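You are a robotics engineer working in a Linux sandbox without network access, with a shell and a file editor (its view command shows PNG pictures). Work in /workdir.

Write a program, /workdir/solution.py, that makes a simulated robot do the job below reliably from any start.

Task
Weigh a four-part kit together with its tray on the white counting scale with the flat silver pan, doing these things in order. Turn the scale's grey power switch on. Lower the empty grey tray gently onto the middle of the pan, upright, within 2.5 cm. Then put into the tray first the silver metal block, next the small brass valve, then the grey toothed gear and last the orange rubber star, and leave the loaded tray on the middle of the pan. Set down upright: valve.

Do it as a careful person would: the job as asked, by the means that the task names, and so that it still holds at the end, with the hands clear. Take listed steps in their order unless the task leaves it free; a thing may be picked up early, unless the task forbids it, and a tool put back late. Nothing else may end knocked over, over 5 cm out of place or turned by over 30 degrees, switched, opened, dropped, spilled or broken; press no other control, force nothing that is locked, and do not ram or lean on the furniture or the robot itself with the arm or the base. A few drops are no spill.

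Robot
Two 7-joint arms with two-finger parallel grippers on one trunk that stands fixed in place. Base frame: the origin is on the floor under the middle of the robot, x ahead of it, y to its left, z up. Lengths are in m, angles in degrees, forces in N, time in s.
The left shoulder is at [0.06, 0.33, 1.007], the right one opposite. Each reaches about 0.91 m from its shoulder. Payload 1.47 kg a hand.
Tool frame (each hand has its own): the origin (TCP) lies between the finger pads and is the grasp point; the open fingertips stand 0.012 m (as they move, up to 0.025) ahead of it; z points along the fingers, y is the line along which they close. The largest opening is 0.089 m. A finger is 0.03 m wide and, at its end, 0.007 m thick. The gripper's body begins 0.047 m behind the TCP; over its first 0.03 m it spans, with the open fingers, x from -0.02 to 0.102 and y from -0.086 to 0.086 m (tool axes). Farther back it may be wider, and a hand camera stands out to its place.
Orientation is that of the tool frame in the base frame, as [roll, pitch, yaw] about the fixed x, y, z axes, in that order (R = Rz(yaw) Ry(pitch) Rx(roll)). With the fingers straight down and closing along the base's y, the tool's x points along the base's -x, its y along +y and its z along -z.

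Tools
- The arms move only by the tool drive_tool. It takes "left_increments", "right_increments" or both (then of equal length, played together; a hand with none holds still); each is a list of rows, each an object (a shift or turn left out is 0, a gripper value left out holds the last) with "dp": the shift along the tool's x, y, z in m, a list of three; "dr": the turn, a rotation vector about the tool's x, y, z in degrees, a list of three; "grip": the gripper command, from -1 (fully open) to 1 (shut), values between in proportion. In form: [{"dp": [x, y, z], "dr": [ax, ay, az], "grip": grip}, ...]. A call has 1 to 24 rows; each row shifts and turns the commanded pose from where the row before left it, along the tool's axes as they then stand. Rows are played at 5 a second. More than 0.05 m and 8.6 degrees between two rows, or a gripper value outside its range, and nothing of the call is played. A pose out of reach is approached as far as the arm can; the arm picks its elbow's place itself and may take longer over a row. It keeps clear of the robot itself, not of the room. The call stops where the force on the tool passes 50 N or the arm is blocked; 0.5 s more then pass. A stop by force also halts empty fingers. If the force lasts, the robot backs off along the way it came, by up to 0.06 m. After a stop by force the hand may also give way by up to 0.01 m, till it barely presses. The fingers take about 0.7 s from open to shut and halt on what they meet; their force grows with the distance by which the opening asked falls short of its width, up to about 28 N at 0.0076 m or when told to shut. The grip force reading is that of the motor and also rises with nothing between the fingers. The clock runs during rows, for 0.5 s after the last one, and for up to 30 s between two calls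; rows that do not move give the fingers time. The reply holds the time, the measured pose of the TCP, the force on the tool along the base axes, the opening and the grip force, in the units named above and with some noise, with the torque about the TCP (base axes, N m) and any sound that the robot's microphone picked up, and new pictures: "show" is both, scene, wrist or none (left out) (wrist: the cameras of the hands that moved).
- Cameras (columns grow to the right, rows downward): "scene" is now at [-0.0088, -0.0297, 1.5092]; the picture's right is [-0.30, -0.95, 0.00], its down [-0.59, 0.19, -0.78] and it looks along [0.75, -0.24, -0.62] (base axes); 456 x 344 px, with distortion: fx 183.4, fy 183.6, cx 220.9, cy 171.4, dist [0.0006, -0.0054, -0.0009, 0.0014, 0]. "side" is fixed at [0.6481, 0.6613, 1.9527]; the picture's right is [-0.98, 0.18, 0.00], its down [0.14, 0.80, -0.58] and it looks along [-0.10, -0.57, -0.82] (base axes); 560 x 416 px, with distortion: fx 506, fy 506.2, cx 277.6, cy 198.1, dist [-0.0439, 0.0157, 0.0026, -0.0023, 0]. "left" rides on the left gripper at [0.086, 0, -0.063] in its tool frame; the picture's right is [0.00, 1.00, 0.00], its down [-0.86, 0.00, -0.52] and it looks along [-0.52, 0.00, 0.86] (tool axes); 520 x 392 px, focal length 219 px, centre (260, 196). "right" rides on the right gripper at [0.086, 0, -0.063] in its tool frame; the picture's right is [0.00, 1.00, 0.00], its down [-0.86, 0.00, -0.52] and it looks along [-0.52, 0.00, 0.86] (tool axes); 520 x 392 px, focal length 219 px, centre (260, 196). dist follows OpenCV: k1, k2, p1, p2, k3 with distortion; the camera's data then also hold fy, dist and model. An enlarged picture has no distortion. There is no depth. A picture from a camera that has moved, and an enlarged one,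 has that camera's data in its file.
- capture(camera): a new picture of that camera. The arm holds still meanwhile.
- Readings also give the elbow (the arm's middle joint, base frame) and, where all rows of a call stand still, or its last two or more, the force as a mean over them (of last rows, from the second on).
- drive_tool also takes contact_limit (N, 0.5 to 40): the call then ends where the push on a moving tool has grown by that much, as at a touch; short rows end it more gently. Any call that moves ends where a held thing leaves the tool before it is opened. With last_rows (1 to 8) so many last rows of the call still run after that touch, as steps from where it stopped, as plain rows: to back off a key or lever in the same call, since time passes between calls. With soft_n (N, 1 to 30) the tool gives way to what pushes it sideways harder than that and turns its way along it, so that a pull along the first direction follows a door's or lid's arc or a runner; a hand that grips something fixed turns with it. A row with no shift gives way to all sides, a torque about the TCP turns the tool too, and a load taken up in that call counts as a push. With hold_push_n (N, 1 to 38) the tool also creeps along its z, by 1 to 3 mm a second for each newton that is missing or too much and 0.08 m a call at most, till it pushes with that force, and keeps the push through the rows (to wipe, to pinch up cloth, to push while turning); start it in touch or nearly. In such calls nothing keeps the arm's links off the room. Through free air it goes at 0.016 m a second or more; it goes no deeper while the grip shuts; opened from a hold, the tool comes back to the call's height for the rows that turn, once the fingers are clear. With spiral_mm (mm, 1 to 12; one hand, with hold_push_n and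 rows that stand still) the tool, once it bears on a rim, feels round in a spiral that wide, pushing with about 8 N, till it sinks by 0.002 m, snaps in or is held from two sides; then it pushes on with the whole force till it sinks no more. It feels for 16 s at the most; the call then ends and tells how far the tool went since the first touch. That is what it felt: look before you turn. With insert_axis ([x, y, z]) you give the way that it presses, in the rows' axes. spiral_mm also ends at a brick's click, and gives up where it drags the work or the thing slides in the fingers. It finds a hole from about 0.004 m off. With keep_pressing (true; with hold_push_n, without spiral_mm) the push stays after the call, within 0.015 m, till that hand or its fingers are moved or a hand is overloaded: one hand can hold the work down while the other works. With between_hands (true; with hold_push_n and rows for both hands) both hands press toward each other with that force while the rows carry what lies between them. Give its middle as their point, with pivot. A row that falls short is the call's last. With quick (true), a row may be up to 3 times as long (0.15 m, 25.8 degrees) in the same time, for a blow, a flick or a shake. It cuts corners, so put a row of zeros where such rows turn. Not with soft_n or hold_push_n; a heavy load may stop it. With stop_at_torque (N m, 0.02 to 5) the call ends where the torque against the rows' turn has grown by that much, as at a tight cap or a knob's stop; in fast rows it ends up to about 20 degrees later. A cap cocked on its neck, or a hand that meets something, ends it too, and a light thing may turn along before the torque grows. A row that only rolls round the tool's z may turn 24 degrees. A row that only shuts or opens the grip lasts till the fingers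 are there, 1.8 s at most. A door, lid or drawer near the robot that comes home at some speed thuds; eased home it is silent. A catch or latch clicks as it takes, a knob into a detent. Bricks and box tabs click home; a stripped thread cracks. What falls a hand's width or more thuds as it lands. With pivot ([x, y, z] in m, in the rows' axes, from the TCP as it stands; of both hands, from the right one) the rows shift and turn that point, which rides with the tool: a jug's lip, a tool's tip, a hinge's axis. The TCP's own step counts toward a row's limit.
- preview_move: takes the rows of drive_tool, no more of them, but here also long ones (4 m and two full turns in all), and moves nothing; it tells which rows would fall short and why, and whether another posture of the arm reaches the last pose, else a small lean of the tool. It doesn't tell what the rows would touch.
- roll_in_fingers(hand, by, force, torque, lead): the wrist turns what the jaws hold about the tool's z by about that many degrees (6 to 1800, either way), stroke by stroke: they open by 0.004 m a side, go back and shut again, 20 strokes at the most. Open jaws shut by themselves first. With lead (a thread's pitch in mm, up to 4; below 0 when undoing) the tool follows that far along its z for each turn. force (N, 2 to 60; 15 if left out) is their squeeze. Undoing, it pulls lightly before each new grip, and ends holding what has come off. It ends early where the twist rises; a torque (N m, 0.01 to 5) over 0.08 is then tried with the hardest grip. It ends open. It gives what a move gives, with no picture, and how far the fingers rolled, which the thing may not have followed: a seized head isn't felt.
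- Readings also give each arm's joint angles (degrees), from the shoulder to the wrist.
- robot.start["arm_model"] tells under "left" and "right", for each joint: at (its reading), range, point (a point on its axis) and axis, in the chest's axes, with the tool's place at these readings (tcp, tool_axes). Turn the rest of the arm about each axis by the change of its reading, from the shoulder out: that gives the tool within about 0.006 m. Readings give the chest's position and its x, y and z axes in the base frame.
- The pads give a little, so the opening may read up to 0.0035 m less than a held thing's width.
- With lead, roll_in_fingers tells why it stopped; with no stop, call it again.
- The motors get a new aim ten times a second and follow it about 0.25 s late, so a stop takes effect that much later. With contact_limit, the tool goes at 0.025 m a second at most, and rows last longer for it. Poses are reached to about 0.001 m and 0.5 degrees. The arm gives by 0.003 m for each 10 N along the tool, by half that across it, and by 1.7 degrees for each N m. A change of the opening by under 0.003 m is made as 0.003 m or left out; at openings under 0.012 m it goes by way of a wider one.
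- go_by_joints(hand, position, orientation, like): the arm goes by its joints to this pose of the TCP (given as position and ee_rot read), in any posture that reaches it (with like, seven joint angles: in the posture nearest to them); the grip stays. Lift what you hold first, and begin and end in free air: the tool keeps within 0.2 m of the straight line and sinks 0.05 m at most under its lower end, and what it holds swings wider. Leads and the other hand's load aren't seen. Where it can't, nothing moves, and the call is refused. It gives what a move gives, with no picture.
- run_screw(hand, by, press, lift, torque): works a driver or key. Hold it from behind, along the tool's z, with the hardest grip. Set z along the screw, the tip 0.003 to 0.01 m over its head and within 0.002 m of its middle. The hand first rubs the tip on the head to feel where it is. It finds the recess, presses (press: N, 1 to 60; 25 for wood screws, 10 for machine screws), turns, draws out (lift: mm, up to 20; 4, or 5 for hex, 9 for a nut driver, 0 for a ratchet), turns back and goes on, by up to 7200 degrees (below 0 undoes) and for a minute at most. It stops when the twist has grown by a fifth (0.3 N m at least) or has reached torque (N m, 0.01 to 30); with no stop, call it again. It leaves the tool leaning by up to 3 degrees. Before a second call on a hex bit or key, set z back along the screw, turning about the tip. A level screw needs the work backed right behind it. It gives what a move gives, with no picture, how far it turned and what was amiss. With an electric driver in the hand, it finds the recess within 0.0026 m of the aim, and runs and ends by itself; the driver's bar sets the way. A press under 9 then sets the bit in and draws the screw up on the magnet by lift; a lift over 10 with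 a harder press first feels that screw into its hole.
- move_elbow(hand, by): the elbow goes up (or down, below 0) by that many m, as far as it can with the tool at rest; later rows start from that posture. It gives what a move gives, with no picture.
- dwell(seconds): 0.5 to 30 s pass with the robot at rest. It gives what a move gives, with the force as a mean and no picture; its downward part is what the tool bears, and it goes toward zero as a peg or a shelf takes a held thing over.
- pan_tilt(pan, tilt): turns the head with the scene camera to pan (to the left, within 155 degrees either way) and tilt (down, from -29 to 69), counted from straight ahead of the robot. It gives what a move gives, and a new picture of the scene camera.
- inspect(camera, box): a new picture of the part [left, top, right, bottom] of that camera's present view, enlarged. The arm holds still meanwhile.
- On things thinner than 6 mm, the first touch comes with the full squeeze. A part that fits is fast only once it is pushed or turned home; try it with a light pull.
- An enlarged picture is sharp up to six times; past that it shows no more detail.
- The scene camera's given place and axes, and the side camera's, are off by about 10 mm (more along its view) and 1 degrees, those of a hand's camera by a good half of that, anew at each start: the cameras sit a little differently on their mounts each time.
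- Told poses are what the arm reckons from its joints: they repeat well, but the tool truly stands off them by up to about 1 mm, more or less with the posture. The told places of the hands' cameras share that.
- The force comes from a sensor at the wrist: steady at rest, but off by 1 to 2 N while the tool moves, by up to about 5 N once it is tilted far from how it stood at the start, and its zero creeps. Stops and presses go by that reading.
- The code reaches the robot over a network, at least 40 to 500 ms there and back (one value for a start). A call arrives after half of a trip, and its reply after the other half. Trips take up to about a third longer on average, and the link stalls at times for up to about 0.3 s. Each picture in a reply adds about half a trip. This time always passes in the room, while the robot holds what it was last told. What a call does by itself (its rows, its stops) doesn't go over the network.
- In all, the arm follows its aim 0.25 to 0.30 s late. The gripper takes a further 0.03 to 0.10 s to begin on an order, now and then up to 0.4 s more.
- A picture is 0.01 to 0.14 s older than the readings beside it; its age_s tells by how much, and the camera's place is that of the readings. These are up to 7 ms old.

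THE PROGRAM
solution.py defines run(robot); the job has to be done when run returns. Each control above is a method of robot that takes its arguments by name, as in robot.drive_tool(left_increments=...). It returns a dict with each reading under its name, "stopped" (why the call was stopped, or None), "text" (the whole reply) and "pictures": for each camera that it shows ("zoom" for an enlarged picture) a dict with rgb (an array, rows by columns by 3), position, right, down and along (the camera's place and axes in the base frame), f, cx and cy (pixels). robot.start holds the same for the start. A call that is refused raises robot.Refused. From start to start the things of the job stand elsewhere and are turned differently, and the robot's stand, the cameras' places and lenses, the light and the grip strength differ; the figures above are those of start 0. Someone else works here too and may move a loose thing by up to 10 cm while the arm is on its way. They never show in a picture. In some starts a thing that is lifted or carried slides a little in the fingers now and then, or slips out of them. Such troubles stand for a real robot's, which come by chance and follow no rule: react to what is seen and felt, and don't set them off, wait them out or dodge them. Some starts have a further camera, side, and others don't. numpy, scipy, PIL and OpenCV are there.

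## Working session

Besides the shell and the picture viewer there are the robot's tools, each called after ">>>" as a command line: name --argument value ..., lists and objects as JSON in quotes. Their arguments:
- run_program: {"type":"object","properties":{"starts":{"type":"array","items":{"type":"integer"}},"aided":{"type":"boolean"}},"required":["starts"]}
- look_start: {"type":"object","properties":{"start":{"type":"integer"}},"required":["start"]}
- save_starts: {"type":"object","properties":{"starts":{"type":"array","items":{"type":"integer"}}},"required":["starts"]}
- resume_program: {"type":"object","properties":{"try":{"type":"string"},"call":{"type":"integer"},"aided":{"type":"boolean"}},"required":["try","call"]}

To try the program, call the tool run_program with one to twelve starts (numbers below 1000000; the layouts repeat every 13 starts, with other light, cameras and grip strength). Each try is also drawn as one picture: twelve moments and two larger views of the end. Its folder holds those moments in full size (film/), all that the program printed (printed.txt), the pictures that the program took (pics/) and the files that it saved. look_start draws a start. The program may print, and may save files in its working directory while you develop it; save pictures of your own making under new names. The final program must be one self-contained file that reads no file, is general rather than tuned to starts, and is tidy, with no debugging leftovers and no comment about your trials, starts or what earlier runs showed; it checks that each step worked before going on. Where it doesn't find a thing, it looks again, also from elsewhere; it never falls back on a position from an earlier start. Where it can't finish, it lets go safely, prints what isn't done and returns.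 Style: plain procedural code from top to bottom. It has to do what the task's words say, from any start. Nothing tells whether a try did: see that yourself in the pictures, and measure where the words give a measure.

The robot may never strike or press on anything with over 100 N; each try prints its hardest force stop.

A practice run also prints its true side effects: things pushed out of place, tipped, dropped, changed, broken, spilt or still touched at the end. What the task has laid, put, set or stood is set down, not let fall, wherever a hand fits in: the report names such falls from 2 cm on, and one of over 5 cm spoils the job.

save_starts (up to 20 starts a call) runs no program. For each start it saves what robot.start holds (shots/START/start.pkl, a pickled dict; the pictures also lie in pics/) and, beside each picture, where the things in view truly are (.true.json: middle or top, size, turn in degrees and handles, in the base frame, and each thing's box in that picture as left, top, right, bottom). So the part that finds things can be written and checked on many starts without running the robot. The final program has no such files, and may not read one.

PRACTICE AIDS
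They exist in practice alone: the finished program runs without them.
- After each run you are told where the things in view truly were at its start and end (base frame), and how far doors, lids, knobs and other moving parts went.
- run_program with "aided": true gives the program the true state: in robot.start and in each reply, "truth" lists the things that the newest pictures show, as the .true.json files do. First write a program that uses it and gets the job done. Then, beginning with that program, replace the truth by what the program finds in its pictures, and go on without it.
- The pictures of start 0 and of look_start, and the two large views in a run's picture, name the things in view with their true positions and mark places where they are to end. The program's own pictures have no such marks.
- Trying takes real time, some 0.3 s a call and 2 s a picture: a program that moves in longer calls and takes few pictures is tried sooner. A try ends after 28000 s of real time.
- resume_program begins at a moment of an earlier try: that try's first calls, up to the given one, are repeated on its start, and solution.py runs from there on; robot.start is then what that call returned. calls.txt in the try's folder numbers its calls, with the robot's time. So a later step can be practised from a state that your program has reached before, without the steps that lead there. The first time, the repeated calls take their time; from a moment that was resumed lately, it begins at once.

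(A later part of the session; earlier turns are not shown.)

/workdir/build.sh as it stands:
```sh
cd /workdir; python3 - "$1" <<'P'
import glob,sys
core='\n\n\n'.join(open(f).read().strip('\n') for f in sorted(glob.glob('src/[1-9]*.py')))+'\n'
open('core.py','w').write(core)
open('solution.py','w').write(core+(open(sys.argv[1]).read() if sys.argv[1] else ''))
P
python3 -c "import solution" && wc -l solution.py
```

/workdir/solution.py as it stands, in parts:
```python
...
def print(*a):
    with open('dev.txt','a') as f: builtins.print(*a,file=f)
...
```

>>> resume_program --try "044_start62" --call 452 --aided true

```text
start 62: the program ran to its end; ended at 1412 s after 171 calls; force stops 0; side effects: none; picture: runs/045_start62/film.png
truly, at the start (base frame, m): counting scale power switch middle [0.476, 0.003, 0.843], turned to 0.0 degrees (shut 0.0, open 90.0); counting tray middle [0.593, -0.342, 0.82], turned -90.0 degrees; scale pan top [0.63, -0.1, 0.926], turned -90.0 degrees; valve block middle [0.508, 0.327, 0.822], turned -143.0 degrees; counting tray top [0.593, -0.342, 0.804], turned -90.0 degrees; poppet valve middle [0.628, 0.102, 0.82], turned 87.0 degrees; hardened pump gear middle [0.412, 0.26, 0.809], turned 90.0 degrees; coupling spider middle [0.468, 0.157, 0.807], turned -9.0 degrees; counting scale sample button middle [0.479, -0.155, 0.84], slid to -0.0 (shut 0.0, open 0.004); counting scale tare button middle [0.479, -0.095, 0.84], slid to -0.0 (shut 0.0, open 0.004); scale pan middle [0.63, -0.1, 0.921], slid to -0.0 (shut 0.0, open 0.005); poppet stem middle [0.628, 0.102, 0.854], slid to -0.0 (shut 0.0, open 0.008)
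truly, at the end (base frame, m): counting scale power switch middle [0.476, 0.004, 0.843], turned to 89.5 degrees (shut 0.0, open 90.0); counting tray middle [0.63, -0.1, 0.945], turned 0.0 degrees; scale pan top [0.63, -0.1, 0.925], turned -90.0 degrees; valve block middle [0.658, -0.14, 0.952], turned -179.0 degrees; counting tray top [0.63, -0.1, 0.929], turned 0.0 degrees; poppet valve middle [0.672, -0.054, 0.949], turned -132.0 degrees; hardened pump gear middle [0.603, -0.067, 0.938], turned -108.0 degrees; coupling spider middle [0.591, -0.147, 0.936], turned 6.0 degrees; poppet stem middle [0.672, -0.054, 0.983], slid to -0.0 (shut 0.0, open 0.008); scale pan middle [0.63, -0.1, 0.92], slid to 0.0005 (shut 0.0, open 0.005); counting scale tare button middle [0.479, -0.095, 0.84], slid to -0.0 (shut 0.0, open 0.004); counting scale sample button middle [0.479, -0.155, 0.84], slid to -0.0 (shut 0.0, open 0.004); air decay tester sealing pad middle [0.67, 0.56, 1.06], slid to 0.0 (shut 0.0, open 0.08)
truly, parts that move: counting scale power switch turns from 0 (shut) to 90 (open) degrees: 0 at the start, 0 to 90 on the way, 89.5 at the end; counting scale sample button slides from 0 (shut) to 4 (open) mm: -0 at the start, -0 to -0 on the way, -0 at the end; counting scale tare button slides from 0 (shut) to 4 (open) mm: -0 at the start, -0 to -0 on the way, -0 at the end; scale pan slides from 0 (shut) to 5 (open) mm: -0 at the start, -0 to 0.6 on the way, 0.5 at the end; poppet stem slides from 0 (shut) to 8 (open) mm: -0 at the start, -0 to -0 on the way, -0 at the end; air decay tester sealing pad slides from 0 (shut) to 80 (open) mm: 0 at the start, 0 to 0 on the way, 0 at the end; length gauge power switch turns from 0 (shut) to 90 (open) degrees: 0 at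 the start, 0 to 0 on the way, 0 at the end; length gauge probe slides from 0 (shut) to 80 (open) mm: 0 at the start, 0 to 0 on the way, 0 at the end
```

```bash
cd /workdir && grep -v "near\|stop\|see .* \(tray\|block\|valve\) " runs/045_start62/dev.txt | cut -c1-200 | head -40
```

```text
   see 1054.8 gear 3 0.80 0.52 0.50 0.64 0.79 0.80 0.80 0.84 1.35 0.50 0.49 0.62 0.78 0.84 0.89 1.11 gear on its rim -0,-3,6/89 TILT 90 127s
True
1091.6 gear left cost 5.0 open 0.083 lean -22 twist 120 -16 [-0.08  0.31  0.  ] 47.1s
   grip True 0.0588 27.9 put z 0.8242
   ARM 1150.1 go_by_joints l [  71  -23  -71   55  125  -80 -155] [0.3579, 0.6853, 1.3544]
   ARM 1151.6 go_by_joints l [  57  -24  -62   61  108  -65 -135] [0.3197, 0.7658, 1.4218]
   ARM 1153.0 go_by_joints l [  41  -24  -54   68   94  -48 -116] [0.2782, 0.8016, 1.5096]
   ARM 1154.5 go_by_joints l [ 27 -26 -45  75  78 -33 -97] [0.2564, 0.7879, 1.5935]
   ARM 1155.9 go_by_joints l [ 10 -26 -35  81  63 -16 -78] [0.2695, 0.7408, 1.6479]
   ARM 1157.7 go_by_joints l [ -4 -27 -27  89  44  -1 -56] [0.3122, 0.6887, 1.649]
   ARM 1159.0 go_by_joints l [-19 -28 -18  95  30  14 -38] [0.3645, 0.657, 1.5906]
   ARM 1160.6 go_by_joints l [-37 -29  -8 101  17  31 -20] [0.3901, 0.6592, 1.4826]
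   ARM 1162.0 go_by_joints l [-52 -30   1 108   2  47  -1] [0.358, 0.6847, 1.3548]
   see 1188.6 gear 3 2.67  0,-0,0/3 0s
   see 1188.6 star 3 2.47  0,0,0/0 0s
1199.5 gear right cost 2.9 open 0.083 lean 16 twist 2 -40 [-0.028  0.022  0.13 ] 18.1s
   see 1210.7 gear 1 2.29  -0,-0,0/3 0s
   grip True 0.0588 28.0 put z 0.9568
   see 1268.0 gear 3 2.10  0,0,1/3 0s
1278.4 tray left cost 4.1 open 0.016 lean 16 twist 32 31 [0.    0.    0.126] 12.3s
   grip True 0.0038 26.1 put z 0.9627
   see 1342.8 gear 3 1.96  -0,-1,1/3 0s
1342.8 star right cost 5.2 open 0.065 lean 0 twist -60 -14 [-0.039 -0.047  0.13 ] 6.7s
   see 1354.7 star 1 2.41  -0,1,0/0 0s
   grip True 0.0381 27.1 put z 0.9563
   see 1411.7 gear 3 2.29  -0,-1,1/3 0s
   see 1411.7 star 3 2.26  -0,0,1/0 0s
Done
```

```bash
cd /workdir && sh build.sh && cp solution.py final_046.py && diff final_039.py solution.py; grep -n -i "truth\|open(\|pickle\|dev\b" solution.py; awk 'length>110' solution.py
python3 -c "print([(s,s%13) for s in (6006,6107,6208,6309,6410,6511,6612,6713,6814,6915,7016,7117)])"
```

```text
1396 solution.py
131a132,133
> # fine: only their small detail counts, since any long straight edge would fit the rest.
> # unpropped: how a leaning part may still stand once it is set down with nothing to lean on.
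180a183,186
> # The same of a gear that leans steeply: its face, its hub and the tips of its upper teeth.
> GEAR_EDGES = ([raised(np.vstack([line, line[0]]), z) for z, line in SHAPES["gear"]["outlines"]]
>               + [lattice([x], [y], [0, 0.012]) for x, y in TEETH if x < 0.005])
> 
194a201,202
>     **{f"gear leaning {tilt}": dict(tipped("gear", 10, tilt, 0.059, 0.08, GEAR_EDGES), fine=True,
>                                     unpropped="gear on its rim") for tilt in (48, 57, 66)},
778a787,788
>         if SHAPES[shape].get("fine"):
>             image -= cv2.blur(image, (2 * round(0.006 / step) + 1,) * 2, borderType=cv2.BORDER_CONSTANT)
1097c1107
<                               Place(shape, feet[j], yaws[j] + spins[i])))
---
>                               Place(SHAPES[shape].get("unpropped", shape), feet[j], yaws[j] + spins[i])))
[(6006, 0), (6107, 10), (6208, 7), (6309, 4), (6410, 1), (6511, 11), (6612, 8), (6713, 5), (6814, 2), (6915, 12), (7016, 9), (7117, 6)]
```

>>> run_program --starts '[6006,6107,6208,6309,6410,6511,6612,6713,6814,6915,7016,7117]' --aided false

```text
start 6006: the program ran to its end; ended at 618 s after 264 calls; force stops 0; side effects: none; picture: runs/046_start6006/film.png
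truly, at the start (base frame, m): counting scale power switch middle [0.526, 0.003, 0.843], turned to 0.0 degrees (shut 0.0, open 90.0); counting tray middle [0.533, -0.415, 0.82], turned -90.0 degrees; scale pan top [0.68, -0.1, 0.926], turned -90.0 degrees; valve block middle [0.722, 0.265, 0.822], turned 153.0 degrees; counting tray top [0.533, -0.415, 0.804], turned -90.0 degrees; poppet valve middle [0.749, 0.143, 0.82], turned -168.0 degrees; hardened pump gear middle [0.621, 0.274, 0.809], turned 180.0 degrees; coupling spider middle [0.517, 0.237, 0.807], turned 91.0 degrees; counting scale sample button middle [0.529, -0.155, 0.84], slid to -0.0 (shut 0.0, open 0.004); counting scale tare button middle [0.529, -0.095, 0.84], slid to -0.0 (shut 0.0, open 0.004); scale pan middle [0.68, -0.1, 0.921], slid to -0.0 (shut 0.0, open 0.005)
truly, at the end (base frame, m): counting scale power switch middle [0.526, 0.004, 0.843], turned to 90.0 degrees (shut 0.0, open 90.0); counting tray middle [0.681, -0.102, 0.945], turned 0.0 degrees; scale pan top [0.68, -0.1, 0.925], turned -90.0 degrees; valve block middle [0.709, -0.129, 0.952], turned 75.0 degrees; counting tray top [0.681, -0.102, 0.929], turned 0.0 degrees; poppet valve middle [0.722, -0.053, 0.949], turned -166.0 degrees; hardened pump gear middle [0.653, -0.07, 0.938], turned 152.0 degrees; coupling spider middle [0.642, -0.146, 0.936], turned 31.0 degrees; length gauge probe middle [0.7, -0.82, 1.099], slid to 0.0 (shut 0.0, open 0.08)
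truly, parts that move: counting scale power switch turns from 0 (shut) to 90 (open) degrees: 0 at the start, 0 to 90 on the way, 90 at the end; counting scale sample button slides from 0 (shut) to 4 (open) mm: -0 at the start, -0 to -0 on the way, -0 at the end; counting scale tare button slides from 0 (shut) to 4 (open) mm: -0 at the start, -0 to -0 on the way, -0 at the end; scale pan slides from 0 (shut) to 5 (open) mm: -0 at the start, -0 to 0.5 on the way, 0.5 at the end; air decay tester sealing pad slides from 0 (shut) to 80 (open) mm: 0 at the start, 0 to 0 on the way, 0 at the end; length gauge power switch turns from 0 (shut) to 90 (open) degrees: 0 at the start, 0 to 0 on the way, 0 at the end; length gauge probe slides from 0 (shut) to 80 (open) mm: 0 at the start, 0 to 0 on the way, 0 at the end; poppet stem slides from 0 (shut) to 8 (open) mm: -0 at the start, -0 to -0 on the way, -0 at the end
Done: the scale is on and the loaded tray is on the middle of its pan.

start 6107: the program ran to its end; ended at 570 s after 300 calls; force stops 0; side effects: none; picture: runs/046_start6107/film.png
truly, at the start (base frame, m): counting scale power switch middle [0.476, 0.003, 0.843], turned to 0.0 degrees (shut 0.0, open 90.0); counting tray middle [0.593, -0.342, 0.82], turned -90.0 degrees; scale pan top [0.63, -0.1, 0.926], turned -90.0 degrees; valve block middle [0.508, 0.327, 0.822], turned -143.0 degrees; counting tray top [0.593, -0.342, 0.804], turned -90.0 degrees; poppet valve middle [0.628, 0.102, 0.82], turned 87.0 degrees; hardened pump gear middle [0.412, 0.26, 0.809], turned 90.0 degrees; coupling spider middle [0.468, 0.157, 0.807], turned -9.0 degrees; counting scale sample button middle [0.479, -0.155, 0.84], slid to -0.0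 (shut 0.0, open 0.004); counting scale tare button middle [0.479, -0.095, 0.84], slid to -0.0 (shut 0.0, open 0.004); poppet stem middle [0.628, 0.102, 0.854], slid to -0.0 (shut 0.0, open 0.008); scale pan middle [0.63, -0.1, 0.921], slid to -0.0 (shut 0.0, open 0.005)
truly, at the end (base frame, m): counting scale power switch middle [0.476, 0.004, 0.843], turned to 89.9 degrees (shut 0.0, open 90.0); counting tray middle [0.632, -0.099, 0.945], turned 0.0 degrees; scale pan top [0.63, -0.1, 0.925], turned -90.0 degrees; valve block middle [0.658, -0.137, 0.952], turned -179.0 degrees; counting tray top [0.632, -0.099, 0.929], turned 0.0 degrees; poppet valve middle [0.671, -0.048, 0.949], turned 165.0 degrees; hardened pump gear middle [0.603, -0.065, 0.938], turned 62.0 degrees; coupling spider middle [0.591, -0.145, 0.936], turned 6.0 degrees; length gauge probe middle [0.65, -0.82, 1.099], slid to 0.0 (shut 0.0, open 0.08); air decay tester sealing pad middle [0.67, 0.56, 1.06], slid to 0.0 (shut 0.0, open 0.08)
truly, parts that move: counting scale power switch turns from 0 (shut) to 90 (open) degrees: 0 at the start, 0 to 89.9 on the way, 89.9 at the end; counting scale sample button slides from 0 (shut) to 4 (open) mm: -0 at the start, -0 to -0 on the way, -0 at the end; counting scale tare button slides from 0 (shut) to 4 (open) mm: -0 at the start, -0 to -0 on the way, -0 at the end; poppet stem slides from 0 (shut) to 8 (open) mm: -0 at the start, -0 to -0 on the way, -0 at the end; scale pan slides from 0 (shut) to 5 (open) mm: -0 at the start, -0 to 0.6 on the way, 0.5 at the end; air decay tester sealing pad slides from 0 (shut) to 80 (open) mm: 0 at the start, 0 to 0 on the way, 0 at the end; length gauge power switch turns from 0 (shut) to 90 (open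) degrees: 0 at the start, 0 to 0 on the way, 0 at the end; length gauge probe slides from 0 (shut) to 80 (open) mm: 0 at the start, 0 to 0 on the way, 0 at the end
Done: the scale is on and the loaded tray is on the middle of its pan.

start 6208: the program ran to its end; ended at 1036 s after 548 calls; force stops 0; side effects: none; picture: runs/046_start6208/film.png
truly, at the start (base frame, m): counting scale power switch middle [0.326, -0.147, 0.843], turned to 0.0 degrees (shut 0.0, open 90.0); counting tray middle [0.381, -0.561, 0.82], turned -90.0 degrees; scale pan top [0.48, -0.25, 0.926], turned -90.0 degrees; valve block middle [0.55, 0.173, 0.822], turned -140.0 degrees; counting tray top [0.381, -0.561, 0.804], turned -90.0 degrees; poppet valve middle [0.31, -0.21, 0.82], turned 45.0 degrees; hardened pump gear middle [0.376, -0.057, 0.809], turned -48.0 degrees; coupling spider middle [0.371, 0.14, 0.807], turned -131.0 degrees; scale pan middle [0.48, -0.25, 0.921], slid to -0.0 (shut 0.0, open 0.005); poppet stem middle [0.31, -0.21, 0.854], slid to -0.0 (shut 0.0, open 0.008); counting scale tare button middle [0.329, -0.245, 0.84], slid to -0.0 (shut 0.0, open 0.004); silencer middle [0.61, 0.011, 0.827], turned 90.0 degrees; counting scale sample button middle [0.329, -0.305, 0.84], slid to -0.0 (shut 0.0, open 0.004); coils drawer middle [0.433, -0.05, 0.659], slid to 0.0 (shut 0.0, open 0.359)
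truly, at the end (base frame, m): counting scale power switch middle [0.326, -0.146, 0.843], turned to 90.0 degrees (shut 0.0, open 90.0); counting tray middle [0.478, -0.251, 0.945], turned 0.0 degrees; scale pan top [0.48, -0.25, 0.925], turned -90.0 degrees; valve block middle [0.508, -0.291, 0.952], turned -180.0 degrees; counting tray top [0.478, -0.251, 0.929], turned 0.0 degrees; poppet valve middle [0.524, -0.21, 0.949], turned -43.0 degrees; hardened pump gear middle [0.455, -0.223, 0.938], turned -147.0 degrees; coupling spider middle [0.439, -0.299, 0.936], turned -148.0 degrees; length gauge probe middle [0.5, -0.97, 1.099], slid to 0.0 (shut 0.0, open 0.08); air decay tester sealing pad middle [0.52, 0.41, 1.06], slid to 0.0 (shut 0.0, open 0.08)
truly, parts that move: counting scale power switch turns from 0 (shut) to 90 (open) degrees: 0 at the start, 0 to 90 on the way, 90 at the end; scale pan slides from 0 (shut) to 5 (open) mm: -0 at the start, -0 to 0.5 on the way, 0.5 at the end; poppet stem slides from 0 (shut) to 8 (open) mm: -0 at the start, -0 to -0 on the way, -0 at the end; counting scale tare button slides from 0 (shut) to 4 (open) mm: -0 at the start, -0 to -0 on the way, -0 at the end; counting scale sample button slides from 0 (shut) to 4 (open) mm: -0 at the start, -0 to -0 on the way, -0 at the end; coils drawer slides from 0 (shut) to 359 (open) mm: 0 at the start, 0 to 0 on the way, 0 at the end; air decay tester sealing pad slides from 0 (shut) to 80 (open) mm: 0 at the start, 0 to 0 on the way, 0 at the end; air decay tester test button slides from 0 (shut) to 4 (open) mm: -0 at the start, -0 to -0 on the way, -0 at the end
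the valve slipped out
the valve slipped out
the valve slipped out
the gear slipped out
Done: the scale is on and the loaded tray is on the middle of its pan.

start 6309: the program ran to its end; ended at 550 s after 266 calls; force stops 0; side effects: none; picture: runs/046_start6309/film.png
truly, at the start (base frame, m): counting scale power switch middle [0.476, 0.053, 0.843], turned to 0.0 degrees (shut 0.0, open 90.0); counting tray middle [0.502, -0.303, 0.82], turned -90.0 degrees; scale pan top [0.63, -0.05, 0.926], turned -90.0 degrees; valve block middle [0.712, 0.172, 0.822], turned -100.0 degrees; counting tray top [0.502, -0.303, 0.804], turned -90.0 degrees; poppet valve middle [0.66, 0.285, 0.82], turned 120.0 degrees; hardened pump gear middle [0.481, 0.576, 0.809], turned -101.0 degrees; coupling spider middle [0.612, 0.165, 0.807], turned -47.0 degrees; counting scale sample button middle [0.479, -0.105, 0.84], slid to -0.0 (shut 0.0, open 0.004); counting scale tare button middle [0.479, -0.045, 0.84], slid to -0.0 (shut 0.0, open 0.004); scale pan middle [0.63, -0.05, 0.921], slid to -0.0 (shut 0.0, open 0.005); poppet stem middle [0.66, 0.285, 0.854], slid to -0.0 (shut 0.0, open 0.008)
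truly, at the end (base frame, m): counting scale power switch middle [0.476, 0.054, 0.843], turned to 90.0 degrees (shut 0.0, open 90.0); counting tray middle [0.628, -0.049, 0.945], turned 0.0 degrees; scale pan top [0.63, -0.05, 0.925], turned -90.0 degrees; valve block middle [0.654, -0.09, 0.952], turned 0.0 degrees; counting tray top [0.628, -0.049, 0.929], turned 0.0 degrees; poppet valve middle [0.665, -0.002, 0.949], turned 127.0 degrees; hardened pump gear middle [0.6, -0.018, 0.938], turned -138.0 degrees; coupling spider middle [0.586, -0.093, 0.936], turned 6.0 degrees; length gauge probe middle [0.65, -0.77, 1.099], slid to 0.0 (shut 0.0, open 0.08); air decay tester sealing pad middle [0.67, 0.61, 1.06], slid to 0.0 (shut 0.0, open 0.08)
truly, parts that move: counting scale power switch turns from 0 (shut) to 90 (open) degrees: 0 at the start, 0 to 90 on the way, 90 at the end; counting scale sample button slides from 0 (shut) to 4 (open) mm: -0 at the start, -0 to -0 on the way, -0 at the end; counting scale tare button slides from 0 (shut) to 4 (open) mm: -0 at the start, -0 to -0 on the way, -0 at the end; scale pan slides from 0 (shut) to 5 (open) mm: -0 at the start, -0 to 0.5 on the way, 0.5 at the end; poppet stem slides from 0 (shut) to 8 (open) mm: -0 at the start, -0 to -0 on the way, -0 at the end; air decay tester sealing pad slides from 0 (shut) to 80 (open) mm: 0 at the start, 0 to 0 on the way, 0 at the end; length gauge probe slides from 0 (shut) to 80 (open) mm: 0 at the start, 0 to 0 on the way, 0 at the end; length gauge power switch turns from 0 (shut) to 90 (open) degrees: 0 at the start, 0 to 0 on the way, 0 at the end
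Done: the scale is on and the loaded tray is on the middle of its pan.

start 6410: the program ran to its end; ended at 650 s after 304 calls; force stops 0; side effects: none; picture: runs/046_start6410/film.png
truly, at the start (base frame, m): counting scale power switch middle [0.576, 0.053, 0.843], turned to 0.0 degrees (shut 0.0, open 90.0); counting tray middle [0.811, -0.376, 0.82], turned -90.0 degrees; scale pan top [0.73, -0.05, 0.926], turned -90.0 degrees; valve block middle [0.753, 0.212, 0.822], turned 131.0 degrees; counting tray top [0.811, -0.376, 0.804], turned -90.0 degrees; poppet valve middle [0.52, -0.055, 0.82], turned -162.0 degrees; hardened pump gear middle [0.601, 0.375, 0.809], turned 7.0 degrees; coupling spider middle [0.528, 0.295, 0.807], turned -154.0 degrees; poppet stem middle [0.52, -0.055, 0.854], slid to -0.0 (shut 0.0, open 0.008); counting scale sample button middle [0.579, -0.105, 0.84], slid to -0.0 (shut 0.0, open 0.004); counting scale tare button middle [0.579, -0.045, 0.84], slid to -0.0 (shut 0.0, open 0.004); scale pan middle [0.73, -0.05, 0.921], slid to -0.0 (shut 0.0, open 0.005)
truly, at the end (base frame, m): counting scale power switch middle [0.576, 0.054, 0.843], turned to 90.0 degrees (shut 0.0, open 90.0); counting tray middle [0.729, -0.049, 0.945], turned 0.0 degrees; scale pan top [0.73, -0.05, 0.925], turned -90.0 degrees; valve block middle [0.752, -0.09, 0.952], turned 135.0 degrees; counting tray top [0.729, -0.049, 0.929], turned 0.0 degrees; poppet valve middle [0.768, -0.006, 0.949], turned -165.0 degrees; hardened pump gear middle [0.702, -0.017, 0.938], turned -17.0 degrees; coupling spider middle [0.687, -0.097, 0.936], turned 166.0 degrees
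truly, parts that move: counting scale power switch turns from 0 (shut) to 90 (open) degrees: 0 at the start, 0 to 90 on the way, 90 at the end; poppet stem slides from 0 (shut) to 8 (open) mm: -0 at the start, -0 to -0 on the way, -0 at the end; counting scale sample button slides from 0 (shut) to 4 (open) mm: -0 at the start, -0 to -0 on the way, -0 at the end; counting scale tare button slides from 0 (shut) to 4 (open) mm: -0 at the start, -0 to -0 on the way, -0 at the end; scale pan slides from 0 (shut) to 5 (open) mm: -0 at the start, -0 to 0.5 on the way, 0.5 at the end; length gauge power switch turns from 0 (shut) to 90 (open) degrees: 0 at the start, 0 to 0 on the way, 0 at the end; length gauge probe slides from 0 (shut) to 80 (open) mm: 0 at the start, 0 to 0 on the way, 0 at the end; coils drawer slides from 0 (shut) to 359 (open) mm: 0 at the start, 0 to 0 on the way, 0 at the end
the valve could not be gripped where it was
Done: the scale is on and the loaded tray is on the middle of its pan.

start 6511: the program ran to its end; ended at 707 s after 342 calls; force stops 0; side effects: stock spider tipped; picture: runs/046_start6511/film.png
truly, at the start (base frame, m): counting scale power switch middle [0.444, -0.37, 0.843], turned to 0.0 degrees (shut 0.0, open 90.0); counting tray middle [0.381, -0.791, 0.82], turned -135.0 degrees; scale pan top [0.481, -0.552, 0.926], turned -135.0 degrees; valve block middle [0.682, -0.144, 0.822], turned -115.0 degrees; counting tray top [0.381, -0.791, 0.804], turned -135.0 degrees; poppet valve middle [0.503, -0.313, 0.82], turned 58.0 degrees; hardened pump gear middle [0.784, -0.019, 0.809], turned 135.0 degrees; coupling spider middle [0.626, -0.352, 0.807], turned 96.0 degrees; scale pan middle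 [0.481, -0.552, 0.921], slid to -0.0 (shut 0.0, open 0.005); counting scale tare button middle [0.377, -0.441, 0.84], slid to -0.0 (shut 0.0, open 0.004); counting scale sample button middle [0.335, -0.484, 0.84], slid to -0.0 (shut 0.0, open 0.004); poppet stem middle [0.503, -0.313, 0.854], slid to -0.0 (shut 0.0, open 0.008)
truly, at the end (base frame, m): counting scale power switch middle [0.445, -0.369, 0.843], turned to 90.0 degrees (shut 0.0, open 90.0); counting tray middle [0.479, -0.55, 0.945], turned -45.0 degrees; scale pan top [0.481, -0.552, 0.925], turned -135.0 degrees; valve block middle [0.469, -0.597, 0.952], turned 135.0 degrees; counting tray top [0.479, -0.55, 0.929], turned -45.0 degrees; poppet valve middle [0.541, -0.55, 0.949], turned -59.0 degrees; hardened pump gear middle [0.488, -0.514, 0.938], turned 52.0 degrees; coupling spider middle [0.42, -0.553, 0.936], turned 133.0 degrees; poppet stem middle [0.541, -0.55, 0.983], slid to -0.0 (shut 0.0, open 0.008)
truly, parts that move: counting scale power switch turns from 0 (shut) to 90 (open) degrees: 0 at the start, 0 to 90 on the way, 90 at the end; scale pan slides from 0 (shut) to 5 (open) mm: -0 at the start, -0 to 0.5 on the way, 0.5 at the end; counting scale tare button slides from 0 (shut) to 4 (open) mm: -0 at the start, -0 to -0 on the way, -0 at the end; counting scale sample button slides from 0 (shut) to 4 (open) mm: -0 at the start, -0 to -0 on the way, -0 at the end; poppet stem slides from 0 (shut) to 8 (open) mm: -0 at the start, -0 to -0 on the way, -0 at the end; length gauge power switch turns from 0 (shut) to 90 (open) degrees: 0 at the start, 0 to 0 on the way, 0 at the end; coils drawer slides from 0 (shut) to 359 (open) mm: 0 at the start, 0 to 0 on the way, 0 at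 the end; air decay tester test button slides from 0 (shut) to 4 (open) mm: -0 at the start, -0 to -0 on the way, -0 at the end
the gear slipped out
the star slipped out
Done: the scale is on and the loaded tray is on the middle of its pan.

start 6612: the program ran to its end; ended at 615 s after 267 calls; force stops 0; side effects: none; picture: runs/046_start6612/film.png
truly, at the start (base frame, m): counting scale power switch middle [0.476, 0.053, 0.843], turned to 0.0 degrees (shut 0.0, open 90.0); counting tray middle [0.646, -0.292, 0.82], turned -90.0 degrees; scale pan top [0.63, -0.05, 0.926], turned -90.0 degrees; valve block middle [0.482, 0.473, 0.822], turned -146.0 degrees; counting tray top [0.646, -0.292, 0.804], turned -90.0 degrees; poppet valve middle [0.542, 0.143, 0.82], turned 70.0 degrees; hardened pump gear middle [0.655, 0.262, 0.809], turned -170.0 degrees; coupling spider middle [0.565, 0.294, 0.807], turned 165.0 degrees; poppet stem middle [0.542, 0.143, 0.854], slid to -0.0 (shut 0.0, open 0.008); counting scale sample button middle [0.479, -0.105, 0.84], slid to -0.0 (shut 0.0, open 0.004); counting scale tare button middle [0.479, -0.045, 0.84], slid to -0.0 (shut 0.0, open 0.004); scale pan middle [0.63, -0.05, 0.921], slid to -0.0 (shut 0.0, open 0.005)
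truly, at the end (base frame, m): counting scale power switch middle [0.476, 0.054, 0.843], turned to 90.0 degrees (shut 0.0, open 90.0); counting tray middle [0.629, -0.05, 0.945], turned 0.0 degrees; scale pan top [0.63, -0.05, 0.925], turned -90.0 degrees; valve block middle [0.655, -0.09, 0.952], turned -180.0 degrees; counting tray top [0.629, -0.05, 0.929], turned 0.0 degrees; poppet valve middle [0.668, -0.003, 0.949], turned 157.0 degrees; hardened pump gear middle [0.6, -0.017, 0.938], turned -177.0 degrees; coupling spider middle [0.584, -0.094, 0.936], turned 177.0 degrees; length gauge probe middle [0.65, -0.77, 1.099], slid to 0.0 (shut 0.0, open 0.08); air decay tester sealing pad middle [0.67, 0.61, 1.06], slid to 0.0 (shut 0.0, open 0.08)
truly, parts that move: counting scale power switch turns from 0 (shut) to 90 (open) degrees: 0 at the start, 0 to 90 on the way, 90 at the end; poppet stem slides from 0 (shut) to 8 (open) mm: -0 at the start, -0 to -0 on the way, -0 at the end; counting scale sample button slides from 0 (shut) to 4 (open) mm: -0 at the start, -0 to -0 on the way, -0 at the end; counting scale tare button slides from 0 (shut) to 4 (open) mm: -0 at the start, -0 to -0 on the way, -0 at the end; scale pan slides from 0 (shut) to 5 (open) mm: -0 at the start, -0 to 0.5 on the way, 0.5 at the end; air decay tester sealing pad slides from 0 (shut) to 80 (open) mm: 0 at the start, 0 to 0 on the way, 0 at the end; length gauge power switch turns from 0 (shut) to 90 (open) degrees: 0 at the start, 0 to 0 on the way, 0 at the end; length gauge probe slides from 0 (shut) to 80 (open) mm: 0 at the start, 0 to 0 on the way, 0 at the end
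Done: the scale is on and the loaded tray is on the middle of its pan.

start 6713: the program ran to its end; ended at 590 s after 254 calls; force stops 0; side effects: none; picture: runs/046_start6713/film.png
truly, at the start (base frame, m): counting scale power switch middle [0.526, 0.053, 0.843], turned to 0.0 degrees (shut 0.0, open 90.0); counting tray middle [0.742, -0.388, 0.82], turned -90.0 degrees; scale pan top [0.68, -0.05, 0.926], turned -90.0 degrees; valve block middle [0.524, 0.148, 0.822], turned -127.0 degrees; counting tray top [0.742, -0.388, 0.804], turned -90.0 degrees; poppet valve middle [0.61, 0.165, 0.82], turned -53.0 degrees; hardened pump gear middle [0.465, 0.355, 0.809], turned -14.0 degrees; coupling spider middle [0.719, 0.21, 0.807], turned -109.0 degrees; counting scale sample button middle [0.529, -0.105, 0.84], slid to -0.0 (shut 0.0, open 0.004); counting scale tare button middle [0.529, -0.045, 0.84], slid to -0.0 (shut 0.0, open 0.004); poppet stem middle [0.61, 0.165, 0.854], slid to -0.0 (shut 0.0, open 0.008); scale pan middle [0.68, -0.05, 0.921], slid to -0.0 (shut 0.0, open 0.005)
truly, at the end (base frame, m): counting scale power switch middle [0.526, 0.054, 0.843], turned to 90.0 degrees (shut 0.0, open 90.0); counting tray middle [0.68, -0.051, 0.945], turned 0.0 degrees; scale pan top [0.68, -0.05, 0.925], turned -90.0 degrees; valve block middle [0.715, -0.083, 0.952], turned -90.0 degrees; counting tray top [0.68, -0.051, 0.929], turned 0.0 degrees; poppet valve middle [0.722, -0.003, 0.949], turned -6.0 degrees; hardened pump gear middle [0.652, -0.015, 0.938], turned -13.0 degrees; coupling spider middle [0.647, -0.095, 0.936], turned -129.0 degrees; length gauge probe middle [0.7, -0.77, 1.099], slid to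 0.0 (shut 0.0, open 0.08)
truly, parts that move: counting scale power switch turns from 0 (shut) to 90 (open) degrees: 0 at the start, 0 to 90 on the way, 90 at the end; counting scale sample button slides from 0 (shut) to 4 (open) mm: -0 at the start, -0 to -0 on the way, -0 at the end; counting scale tare button slides from 0 (shut) to 4 (open) mm: -0 at the start, -0 to -0 on the way, -0 at the end; poppet stem slides from 0 (shut) to 8 (open) mm: -0 at the start, -0 to -0 on the way, -0 at the end; scale pan slides from 0 (shut) to 5 (open) mm: -0 at the start, -0 to 0.5 on the way, 0.5 at the end; air decay tester sealing pad slides from 0 (shut) to 80 (open) mm: 0 at the start, 0 to 0 on the way, 0 at the end; length gauge power switch turns from 0 (shut) to 90 (open) degrees: 0 at the start, 0 to 0 on the way, 0 at the end; length gauge probe slides from 0 (shut) to 80 (open) mm: 0 at the start, 0 to 0 on the way, 0 at the end
Done: the scale is on and the loaded tray is on the middle of its pan.

start 6814: the program ran to its end; ended at 705 s after 353 calls; force stops 0; side effects: none; picture: runs/046_start6814/film.png
truly, at the start (base frame, m): counting scale power switch middle [0.426, -0.147, 0.843], turned to 0.0 degrees (shut 0.0, open 90.0); counting tray middle [0.486, -0.548, 0.82], turned -90.0 degrees; scale pan top [0.58, -0.25, 0.926], turned -90.0 degrees; valve block middle [0.374, -0.051, 0.822], turned 60.0 degrees; counting tray top [0.486, -0.548, 0.804], turned -90.0 degrees; poppet valve middle [0.436, 0.21, 0.82], turned 98.0 degrees; hardened pump gear middle [0.39, 0.329, 0.809], turned 89.0 degrees; coupling spider middle [0.631, -0.051, 0.807], turned -54.0 degrees; counting scale sample button middle [0.429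, -0.305, 0.84], slid to -0.0 (shut 0.0, open 0.004); counting scale tare button middle [0.429, -0.245, 0.84], slid to -0.0 (shut 0.0, open 0.004); poppet stem middle [0.436, 0.21, 0.854], slid to -0.0 (shut 0.0, open 0.008); scale pan middle [0.58, -0.25, 0.921], slid to -0.0 (shut 0.0, open 0.005); silencer middle [0.678, 0.07, 0.827], turned 90.0 degrees
truly, at the end (base frame, m): counting scale power switch middle [0.426, -0.147, 0.843], turned to 90.0 degrees (shut 0.0, open 90.0); counting tray middle [0.581, -0.251, 0.945], turned 0.0 degrees; scale pan top [0.58, -0.25, 0.925], turned -90.0 degrees; valve block middle [0.608, -0.292, 0.952], turned 179.0 degrees; counting tray top [0.581, -0.251, 0.929], turned 0.0 degrees; poppet valve middle [0.624, -0.204, 0.949], turned 114.0 degrees; hardened pump gear middle [0.551, -0.218, 0.938], turned 2.0 degrees; coupling spider middle [0.54, -0.298, 0.936], turned -134.0 degrees
truly, parts that move: counting scale power switch turns from 0 (shut) to 90 (open) degrees: 0 at the start, 0 to 90 on the way, 90 at the end; counting scale sample button slides from 0 (shut) to 4 (open) mm: -0 at the start, -0 to -0 on the way, -0 at the end; counting scale tare button slides from 0 (shut) to 4 (open) mm: -0 at the start, -0 to -0 on the way, -0 at the end; poppet stem slides from 0 (shut) to 8 (open) mm: -0 at the start, -0 to -0 on the way, -0 at the end; scale pan slides from 0 (shut) to 5 (open) mm: -0 at the start, -0 to 0.5 on the way, 0.5 at the end; air decay tester sealing pad slides from 0 (shut) to 80 (open) mm: 0 at the start, 0 to 0 on the way, 0 at the end; air decay tester test button slides from 0 (shut) to 4 (open) mm: -0 at the start, -0 to -0 on the way, -0 at the end; air decay tester power switch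 turns from 0 (shut) to 90 (open) degrees: 0 at the start, 0 to 0 on the way, 0 at the end
the block could not be gripped where it was
the gear could not be gripped where it was
Done: the scale is on and the loaded tray is on the middle of its pan.

start 6915: the program ran to its end; ended at 691 s after 353 calls; force stops 0; side effects: none; picture: runs/046_start6915/film.png
truly, at the start (base frame, m): counting scale power switch middle [0.526, 0.053, 0.843], turned to 0.0 degrees (shut 0.0, open 90.0); counting tray middle [0.718, -0.36, 0.82], turned -90.0 degrees; scale pan top [0.68, -0.05, 0.926], turned -90.0 degrees; valve block middle [0.55, 0.181, 0.822], turned 13.0 degrees; counting tray top [0.718, -0.36, 0.804], turned -90.0 degrees; poppet valve middle [0.723, 0.269, 0.82], turned -69.0 degrees; hardened pump gear middle [0.549, 0.438, 0.809], turned -171.0 degrees; coupling spider middle [0.799, 0.153, 0.807], turned 1.0 degrees; counting scale tare button middle [0.529, -0.045, 0.84], slid to -0.0 (shut 0.0, open 0.004); counting scale sample button middle [0.529, -0.105, 0.84], slid to -0.0 (shut 0.0, open 0.004); scale pan middle [0.68, -0.05, 0.921], slid to -0.0 (shut 0.0, open 0.005)
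truly, at the end (base frame, m): counting scale power switch middle [0.526, 0.054, 0.843], turned to 89.5 degrees (shut 0.0, open 90.0); counting tray middle [0.681, -0.051, 0.945], turned 0.0 degrees; scale pan top [0.68, -0.05, 0.925], turned -90.0 degrees; valve block middle [0.709, -0.08, 0.952], turned 74.0 degrees; counting tray top [0.681, -0.051, 0.929], turned 0.0 degrees; poppet valve middle [0.729, 0.0, 0.949], turned -64.0 degrees; hardened pump gear middle [0.649, -0.019, 0.938], turned -178.0 degrees; coupling spider middle [0.639, -0.096, 0.936], turned 65.0 degrees; length gauge probe middle [0.7, -0.77, 1.099], slid to 0.0 (shut 0.0, open 0.08)
truly, parts that move: counting scale power switch turns from 0 (shut) to 90 (open) degrees: 0 at the start, 0 to 90 on the way, 89.5 at the end; counting scale tare button slides from 0 (shut) to 4 (open) mm: -0 at the start, -0 to -0 on the way, -0 at the end; counting scale sample button slides from 0 (shut) to 4 (open) mm: -0 at the start, -0 to -0 on the way, -0 at the end; scale pan slides from 0 (shut) to 5 (open) mm: -0 at the start, -0 to 0.6 on the way, 0.5 at the end; length gauge power switch turns from 0 (shut) to 90 (open) degrees: 0 at the start, 0 to 0 on the way, 0 at the end; length gauge probe slides from 0 (shut) to 80 (open) mm: 0 at the start, 0 to 0 on the way, 0 at the end; poppet stem slides from 0 (shut) to 8 (open) mm: -0 at the start, -0 to -0 on the way, -0 at the end; coils drawer slides from 0 (shut) to 359 (open) mm: 0 at the start, 0 to 0 on the way, 0 at the end
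the block goes back: its way or its goal has changed
the gear could not be gripped where it was
Done: the scale is on and the loaded tray is on the middle of its pan.

start 7016: the program ran to its end; ended at 640 s after 285 calls; force stops 0; side effects: none; picture: runs/046_start7016/film.png
truly, at the start (base frame, m): counting scale power switch middle [0.476, 0.003, 0.843], turned to 0.0 degrees (shut 0.0, open 90.0); counting tray middle [0.72, -0.428, 0.82], turned -90.0 degrees; scale pan top [0.63, -0.1, 0.926], turned -90.0 degrees; valve block middle [0.576, 0.255, 0.822], turned -27.0 degrees; counting tray top [0.72, -0.428, 0.804], turned -90.0 degrees; poppet valve middle [0.412, 0.336, 0.82], turned -46.0 degrees; hardened pump gear middle [0.614, 0.127, 0.809], turned -157.0 degrees; coupling spider middle [0.665, 0.285, 0.807], turned -81.0 degrees; counting scale tare button middle [0.479, -0.095, 0.84], slid to -0.0 (shut 0.0, open 0.004); scale pan middle [0.63, -0.1, 0.921], slid to -0.0 (shut 0.0, open 0.005); poppet stem middle [0.412, 0.336, 0.854], slid to -0.0 (shut 0.0, open 0.008); counting scale sample button middle [0.479, -0.155, 0.84], slid to -0.0 (shut 0.0, open 0.004)
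truly, at the end (base frame, m): counting scale power switch middle [0.476, 0.003, 0.843], turned to 90.0 degrees (shut 0.0, open 90.0); counting tray middle [0.629, -0.101, 0.945], turned 0.0 degrees; scale pan top [0.63, -0.1, 0.925], turned -90.0 degrees; valve block middle [0.666, -0.133, 0.952], turned -89.0 degrees; counting tray top [0.629, -0.101, 0.929], turned 0.0 degrees; poppet valve middle [0.672, -0.053, 0.949], turned -79.0 degrees; hardened pump gear middle [0.606, -0.07, 0.938], turned -112.0 degrees; coupling spider middle [0.593, -0.146, 0.936], turned -129.0 degrees; length gauge probe middle [0.65, -0.82, 1.099], slid to 0.0 (shut 0.0, open 0.08); air decay tester sealing pad middle [0.67, 0.56, 1.06], slid to 0.0 (shut 0.0, open 0.08)
truly, parts that move: counting scale power switch turns from 0 (shut) to 90 (open) degrees: 0 at the start, 0 to 90 on the way, 90 at the end; counting scale tare button slides from 0 (shut) to 4 (open) mm: -0 at the start, -0 to -0 on the way, -0 at the end; scale pan slides from 0 (shut) to 5 (open) mm: -0 at the start, -0 to 0.6 on the way, 0.5 at the end; poppet stem slides from 0 (shut) to 8 (open) mm: -0 at the start, -0 to -0 on the way, -0 at the end; counting scale sample button slides from 0 (shut) to 4 (open) mm: -0 at the start, -0 to -0 on the way, -0 at the end; air decay tester sealing pad slides from 0 (shut) to 80 (open) mm: 0 at the start, 0 to 0 on the way, 0 at the end; length gauge power switch turns from 0 (shut) to 90 (open) degrees: 0 at the start, 0 to 0 on the way, 0 at the end; length gauge probe slides from 0 (shut) to 80 (open) mm: 0 at the start, 0 to 0 on the way, 0 at the end
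the tray could not be gripped where it was
Done: the scale is on and the loaded tray is on the middle of its pan.

start 7117: the program ran to its end; ended at 475 s after 248 calls; force stops 0; side effects: none; picture: runs/046_start7117/film.png
truly, at the start (base frame, m): counting scale power switch middle [0.444, -0.37, 0.843], turned to 0.0 degrees (shut 0.0, open 90.0); counting tray middle [0.324, -0.807, 0.82], turned -135.0 degrees; scale pan top [0.481, -0.552, 0.926], turned -135.0 degrees; valve block middle [0.779, -0.246, 0.822], turned -71.0 degrees; counting tray top [0.324, -0.807, 0.804], turned -135.0 degrees; poppet valve middle [0.553, -0.266, 0.82], turned -14.0 degrees; hardened pump gear middle [0.619, -0.108, 0.809], turned 138.0 degrees; coupling spider middle [0.672, -0.409, 0.807], turned -101.0 degrees; scale pan middle [0.481, -0.552, 0.921], slid to -0.0 (shut 0.0, open 0.005); counting scale sample button middle [0.335, -0.484, 0.84], slid to -0.0 (shut 0.0, open 0.004); counting scale tare button middle [0.377, -0.441, 0.84], slid to -0.0 (shut 0.0, open 0.004); poppet stem middle [0.553, -0.266, 0.854], slid to -0.0 (shut 0.0, open 0.008)
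truly, at the end (base frame, m): counting scale power switch middle [0.445, -0.369, 0.843], turned to 90.0 degrees (shut 0.0, open 90.0); counting tray middle [0.481, -0.551, 0.945], turned -45.0 degrees; scale pan top [0.481, -0.552, 0.925], turned -135.0 degrees; valve block middle [0.484, -0.599, 0.952], turned -135.0 degrees; counting tray top [0.481, -0.551, 0.929], turned -45.0 degrees; poppet valve middle [0.545, -0.546, 0.949], turned -8.0 degrees; hardened pump gear middle [0.488, -0.513, 0.938], turned 135.0 degrees; coupling spider middle [0.422, -0.554, 0.936], turned -75.0 degrees; poppet stem middle [0.545, -0.546, 0.983], slid to -0.0 (shut 0.0, open 0.008)
truly, parts that move: counting scale power switch turns from 0 (shut) to 90 (open) degrees: 0 at the start, 0 to 90 on the way, 90 at the end; scale pan slides from 0 (shut) to 5 (open) mm: -0 at the start, -0 to 0.6 on the way, 0.5 at the end; counting scale sample button slides from 0 (shut) to 4 (open) mm: -0 at the start, -0 to -0 on the way, -0 at the end; counting scale tare button slides from 0 (shut) to 4 (open) mm: -0 at the start, -0 to -0 on the way, -0 at the end; poppet stem slides from 0 (shut) to 8 (open) mm: -0 at the start, -0 to -0 on the way, -0 at the end; length gauge probe slides from 0 (shut) to 80 (open) mm: 0 at the start, 0 to 0 on the way, 0 at the end; length gauge power switch turns from 0 (shut) to 90 (open) degrees: 0 at the start, 0 to 0 on the way, 0 at the end; coils drawer slides from 0 (shut) to 359 (open) mm: 0 at the start, 0 to 0 on the way, 0 at the end
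Done: the scale is on and the loaded tray is on the middle of its pan.
```

```bash
cd /workdir && cmp solution.py final_046.py && echo same && python3 -m py_compile solution.py && wc -l solution.py && grep -n -E "open\(|truth|pickle|imwrite|np\.save|np\.load|\.save\(" solution.py; ls -d runs/046_*
```

```text
same
1396 solution.py
runs/046_start6006
runs/046_start6107
runs/046_start6208
runs/046_start6309
runs/046_start6410
runs/046_start6511
runs/046_start6612
runs/046_start6713
runs/046_start6814
runs/046_start6915
runs/046_start7016
runs/046_start7117
```

View /workdir/runs/046_start6511/film.png

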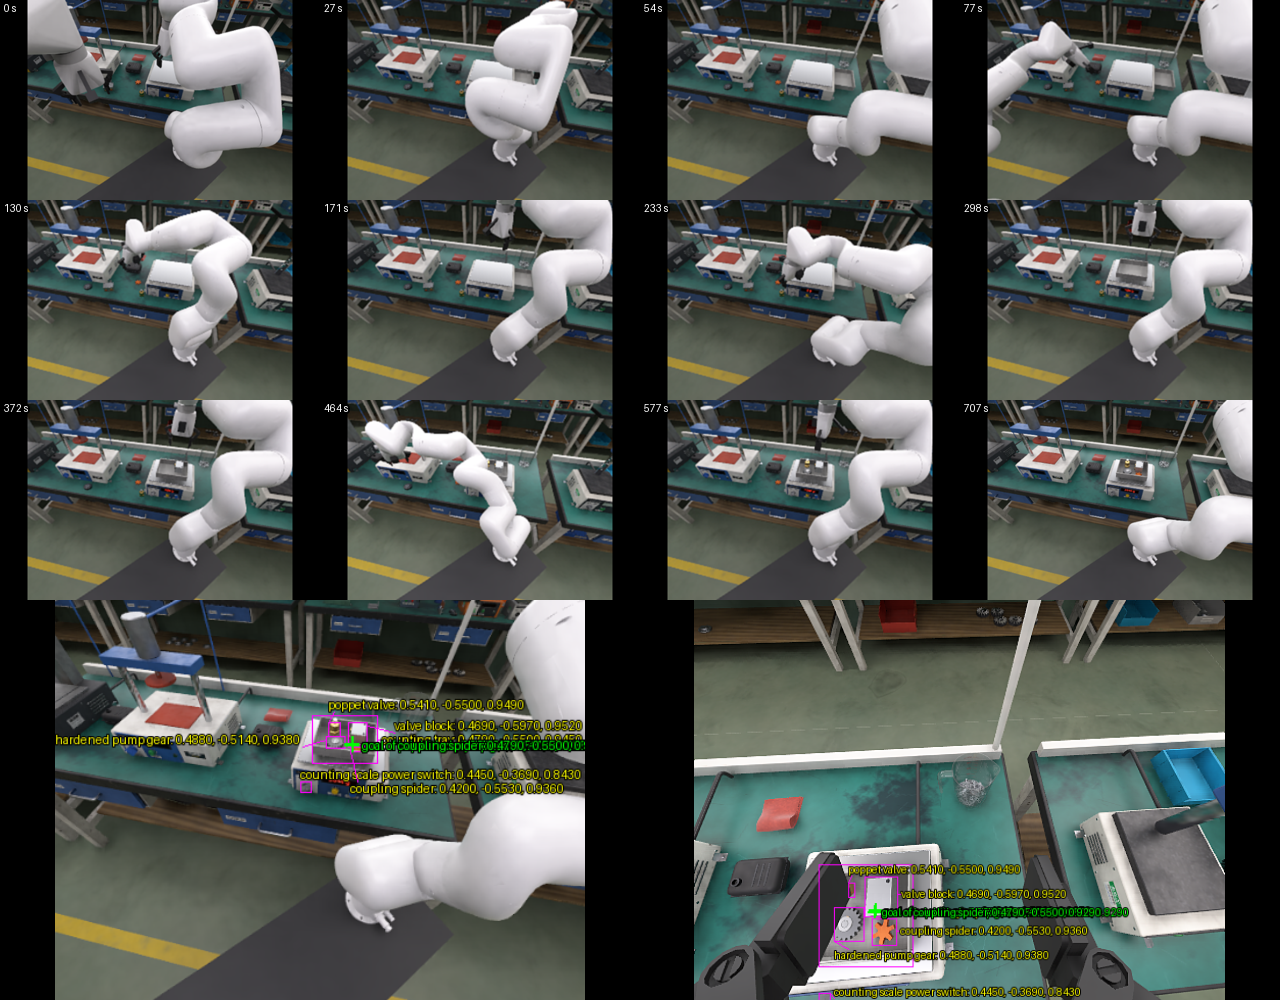

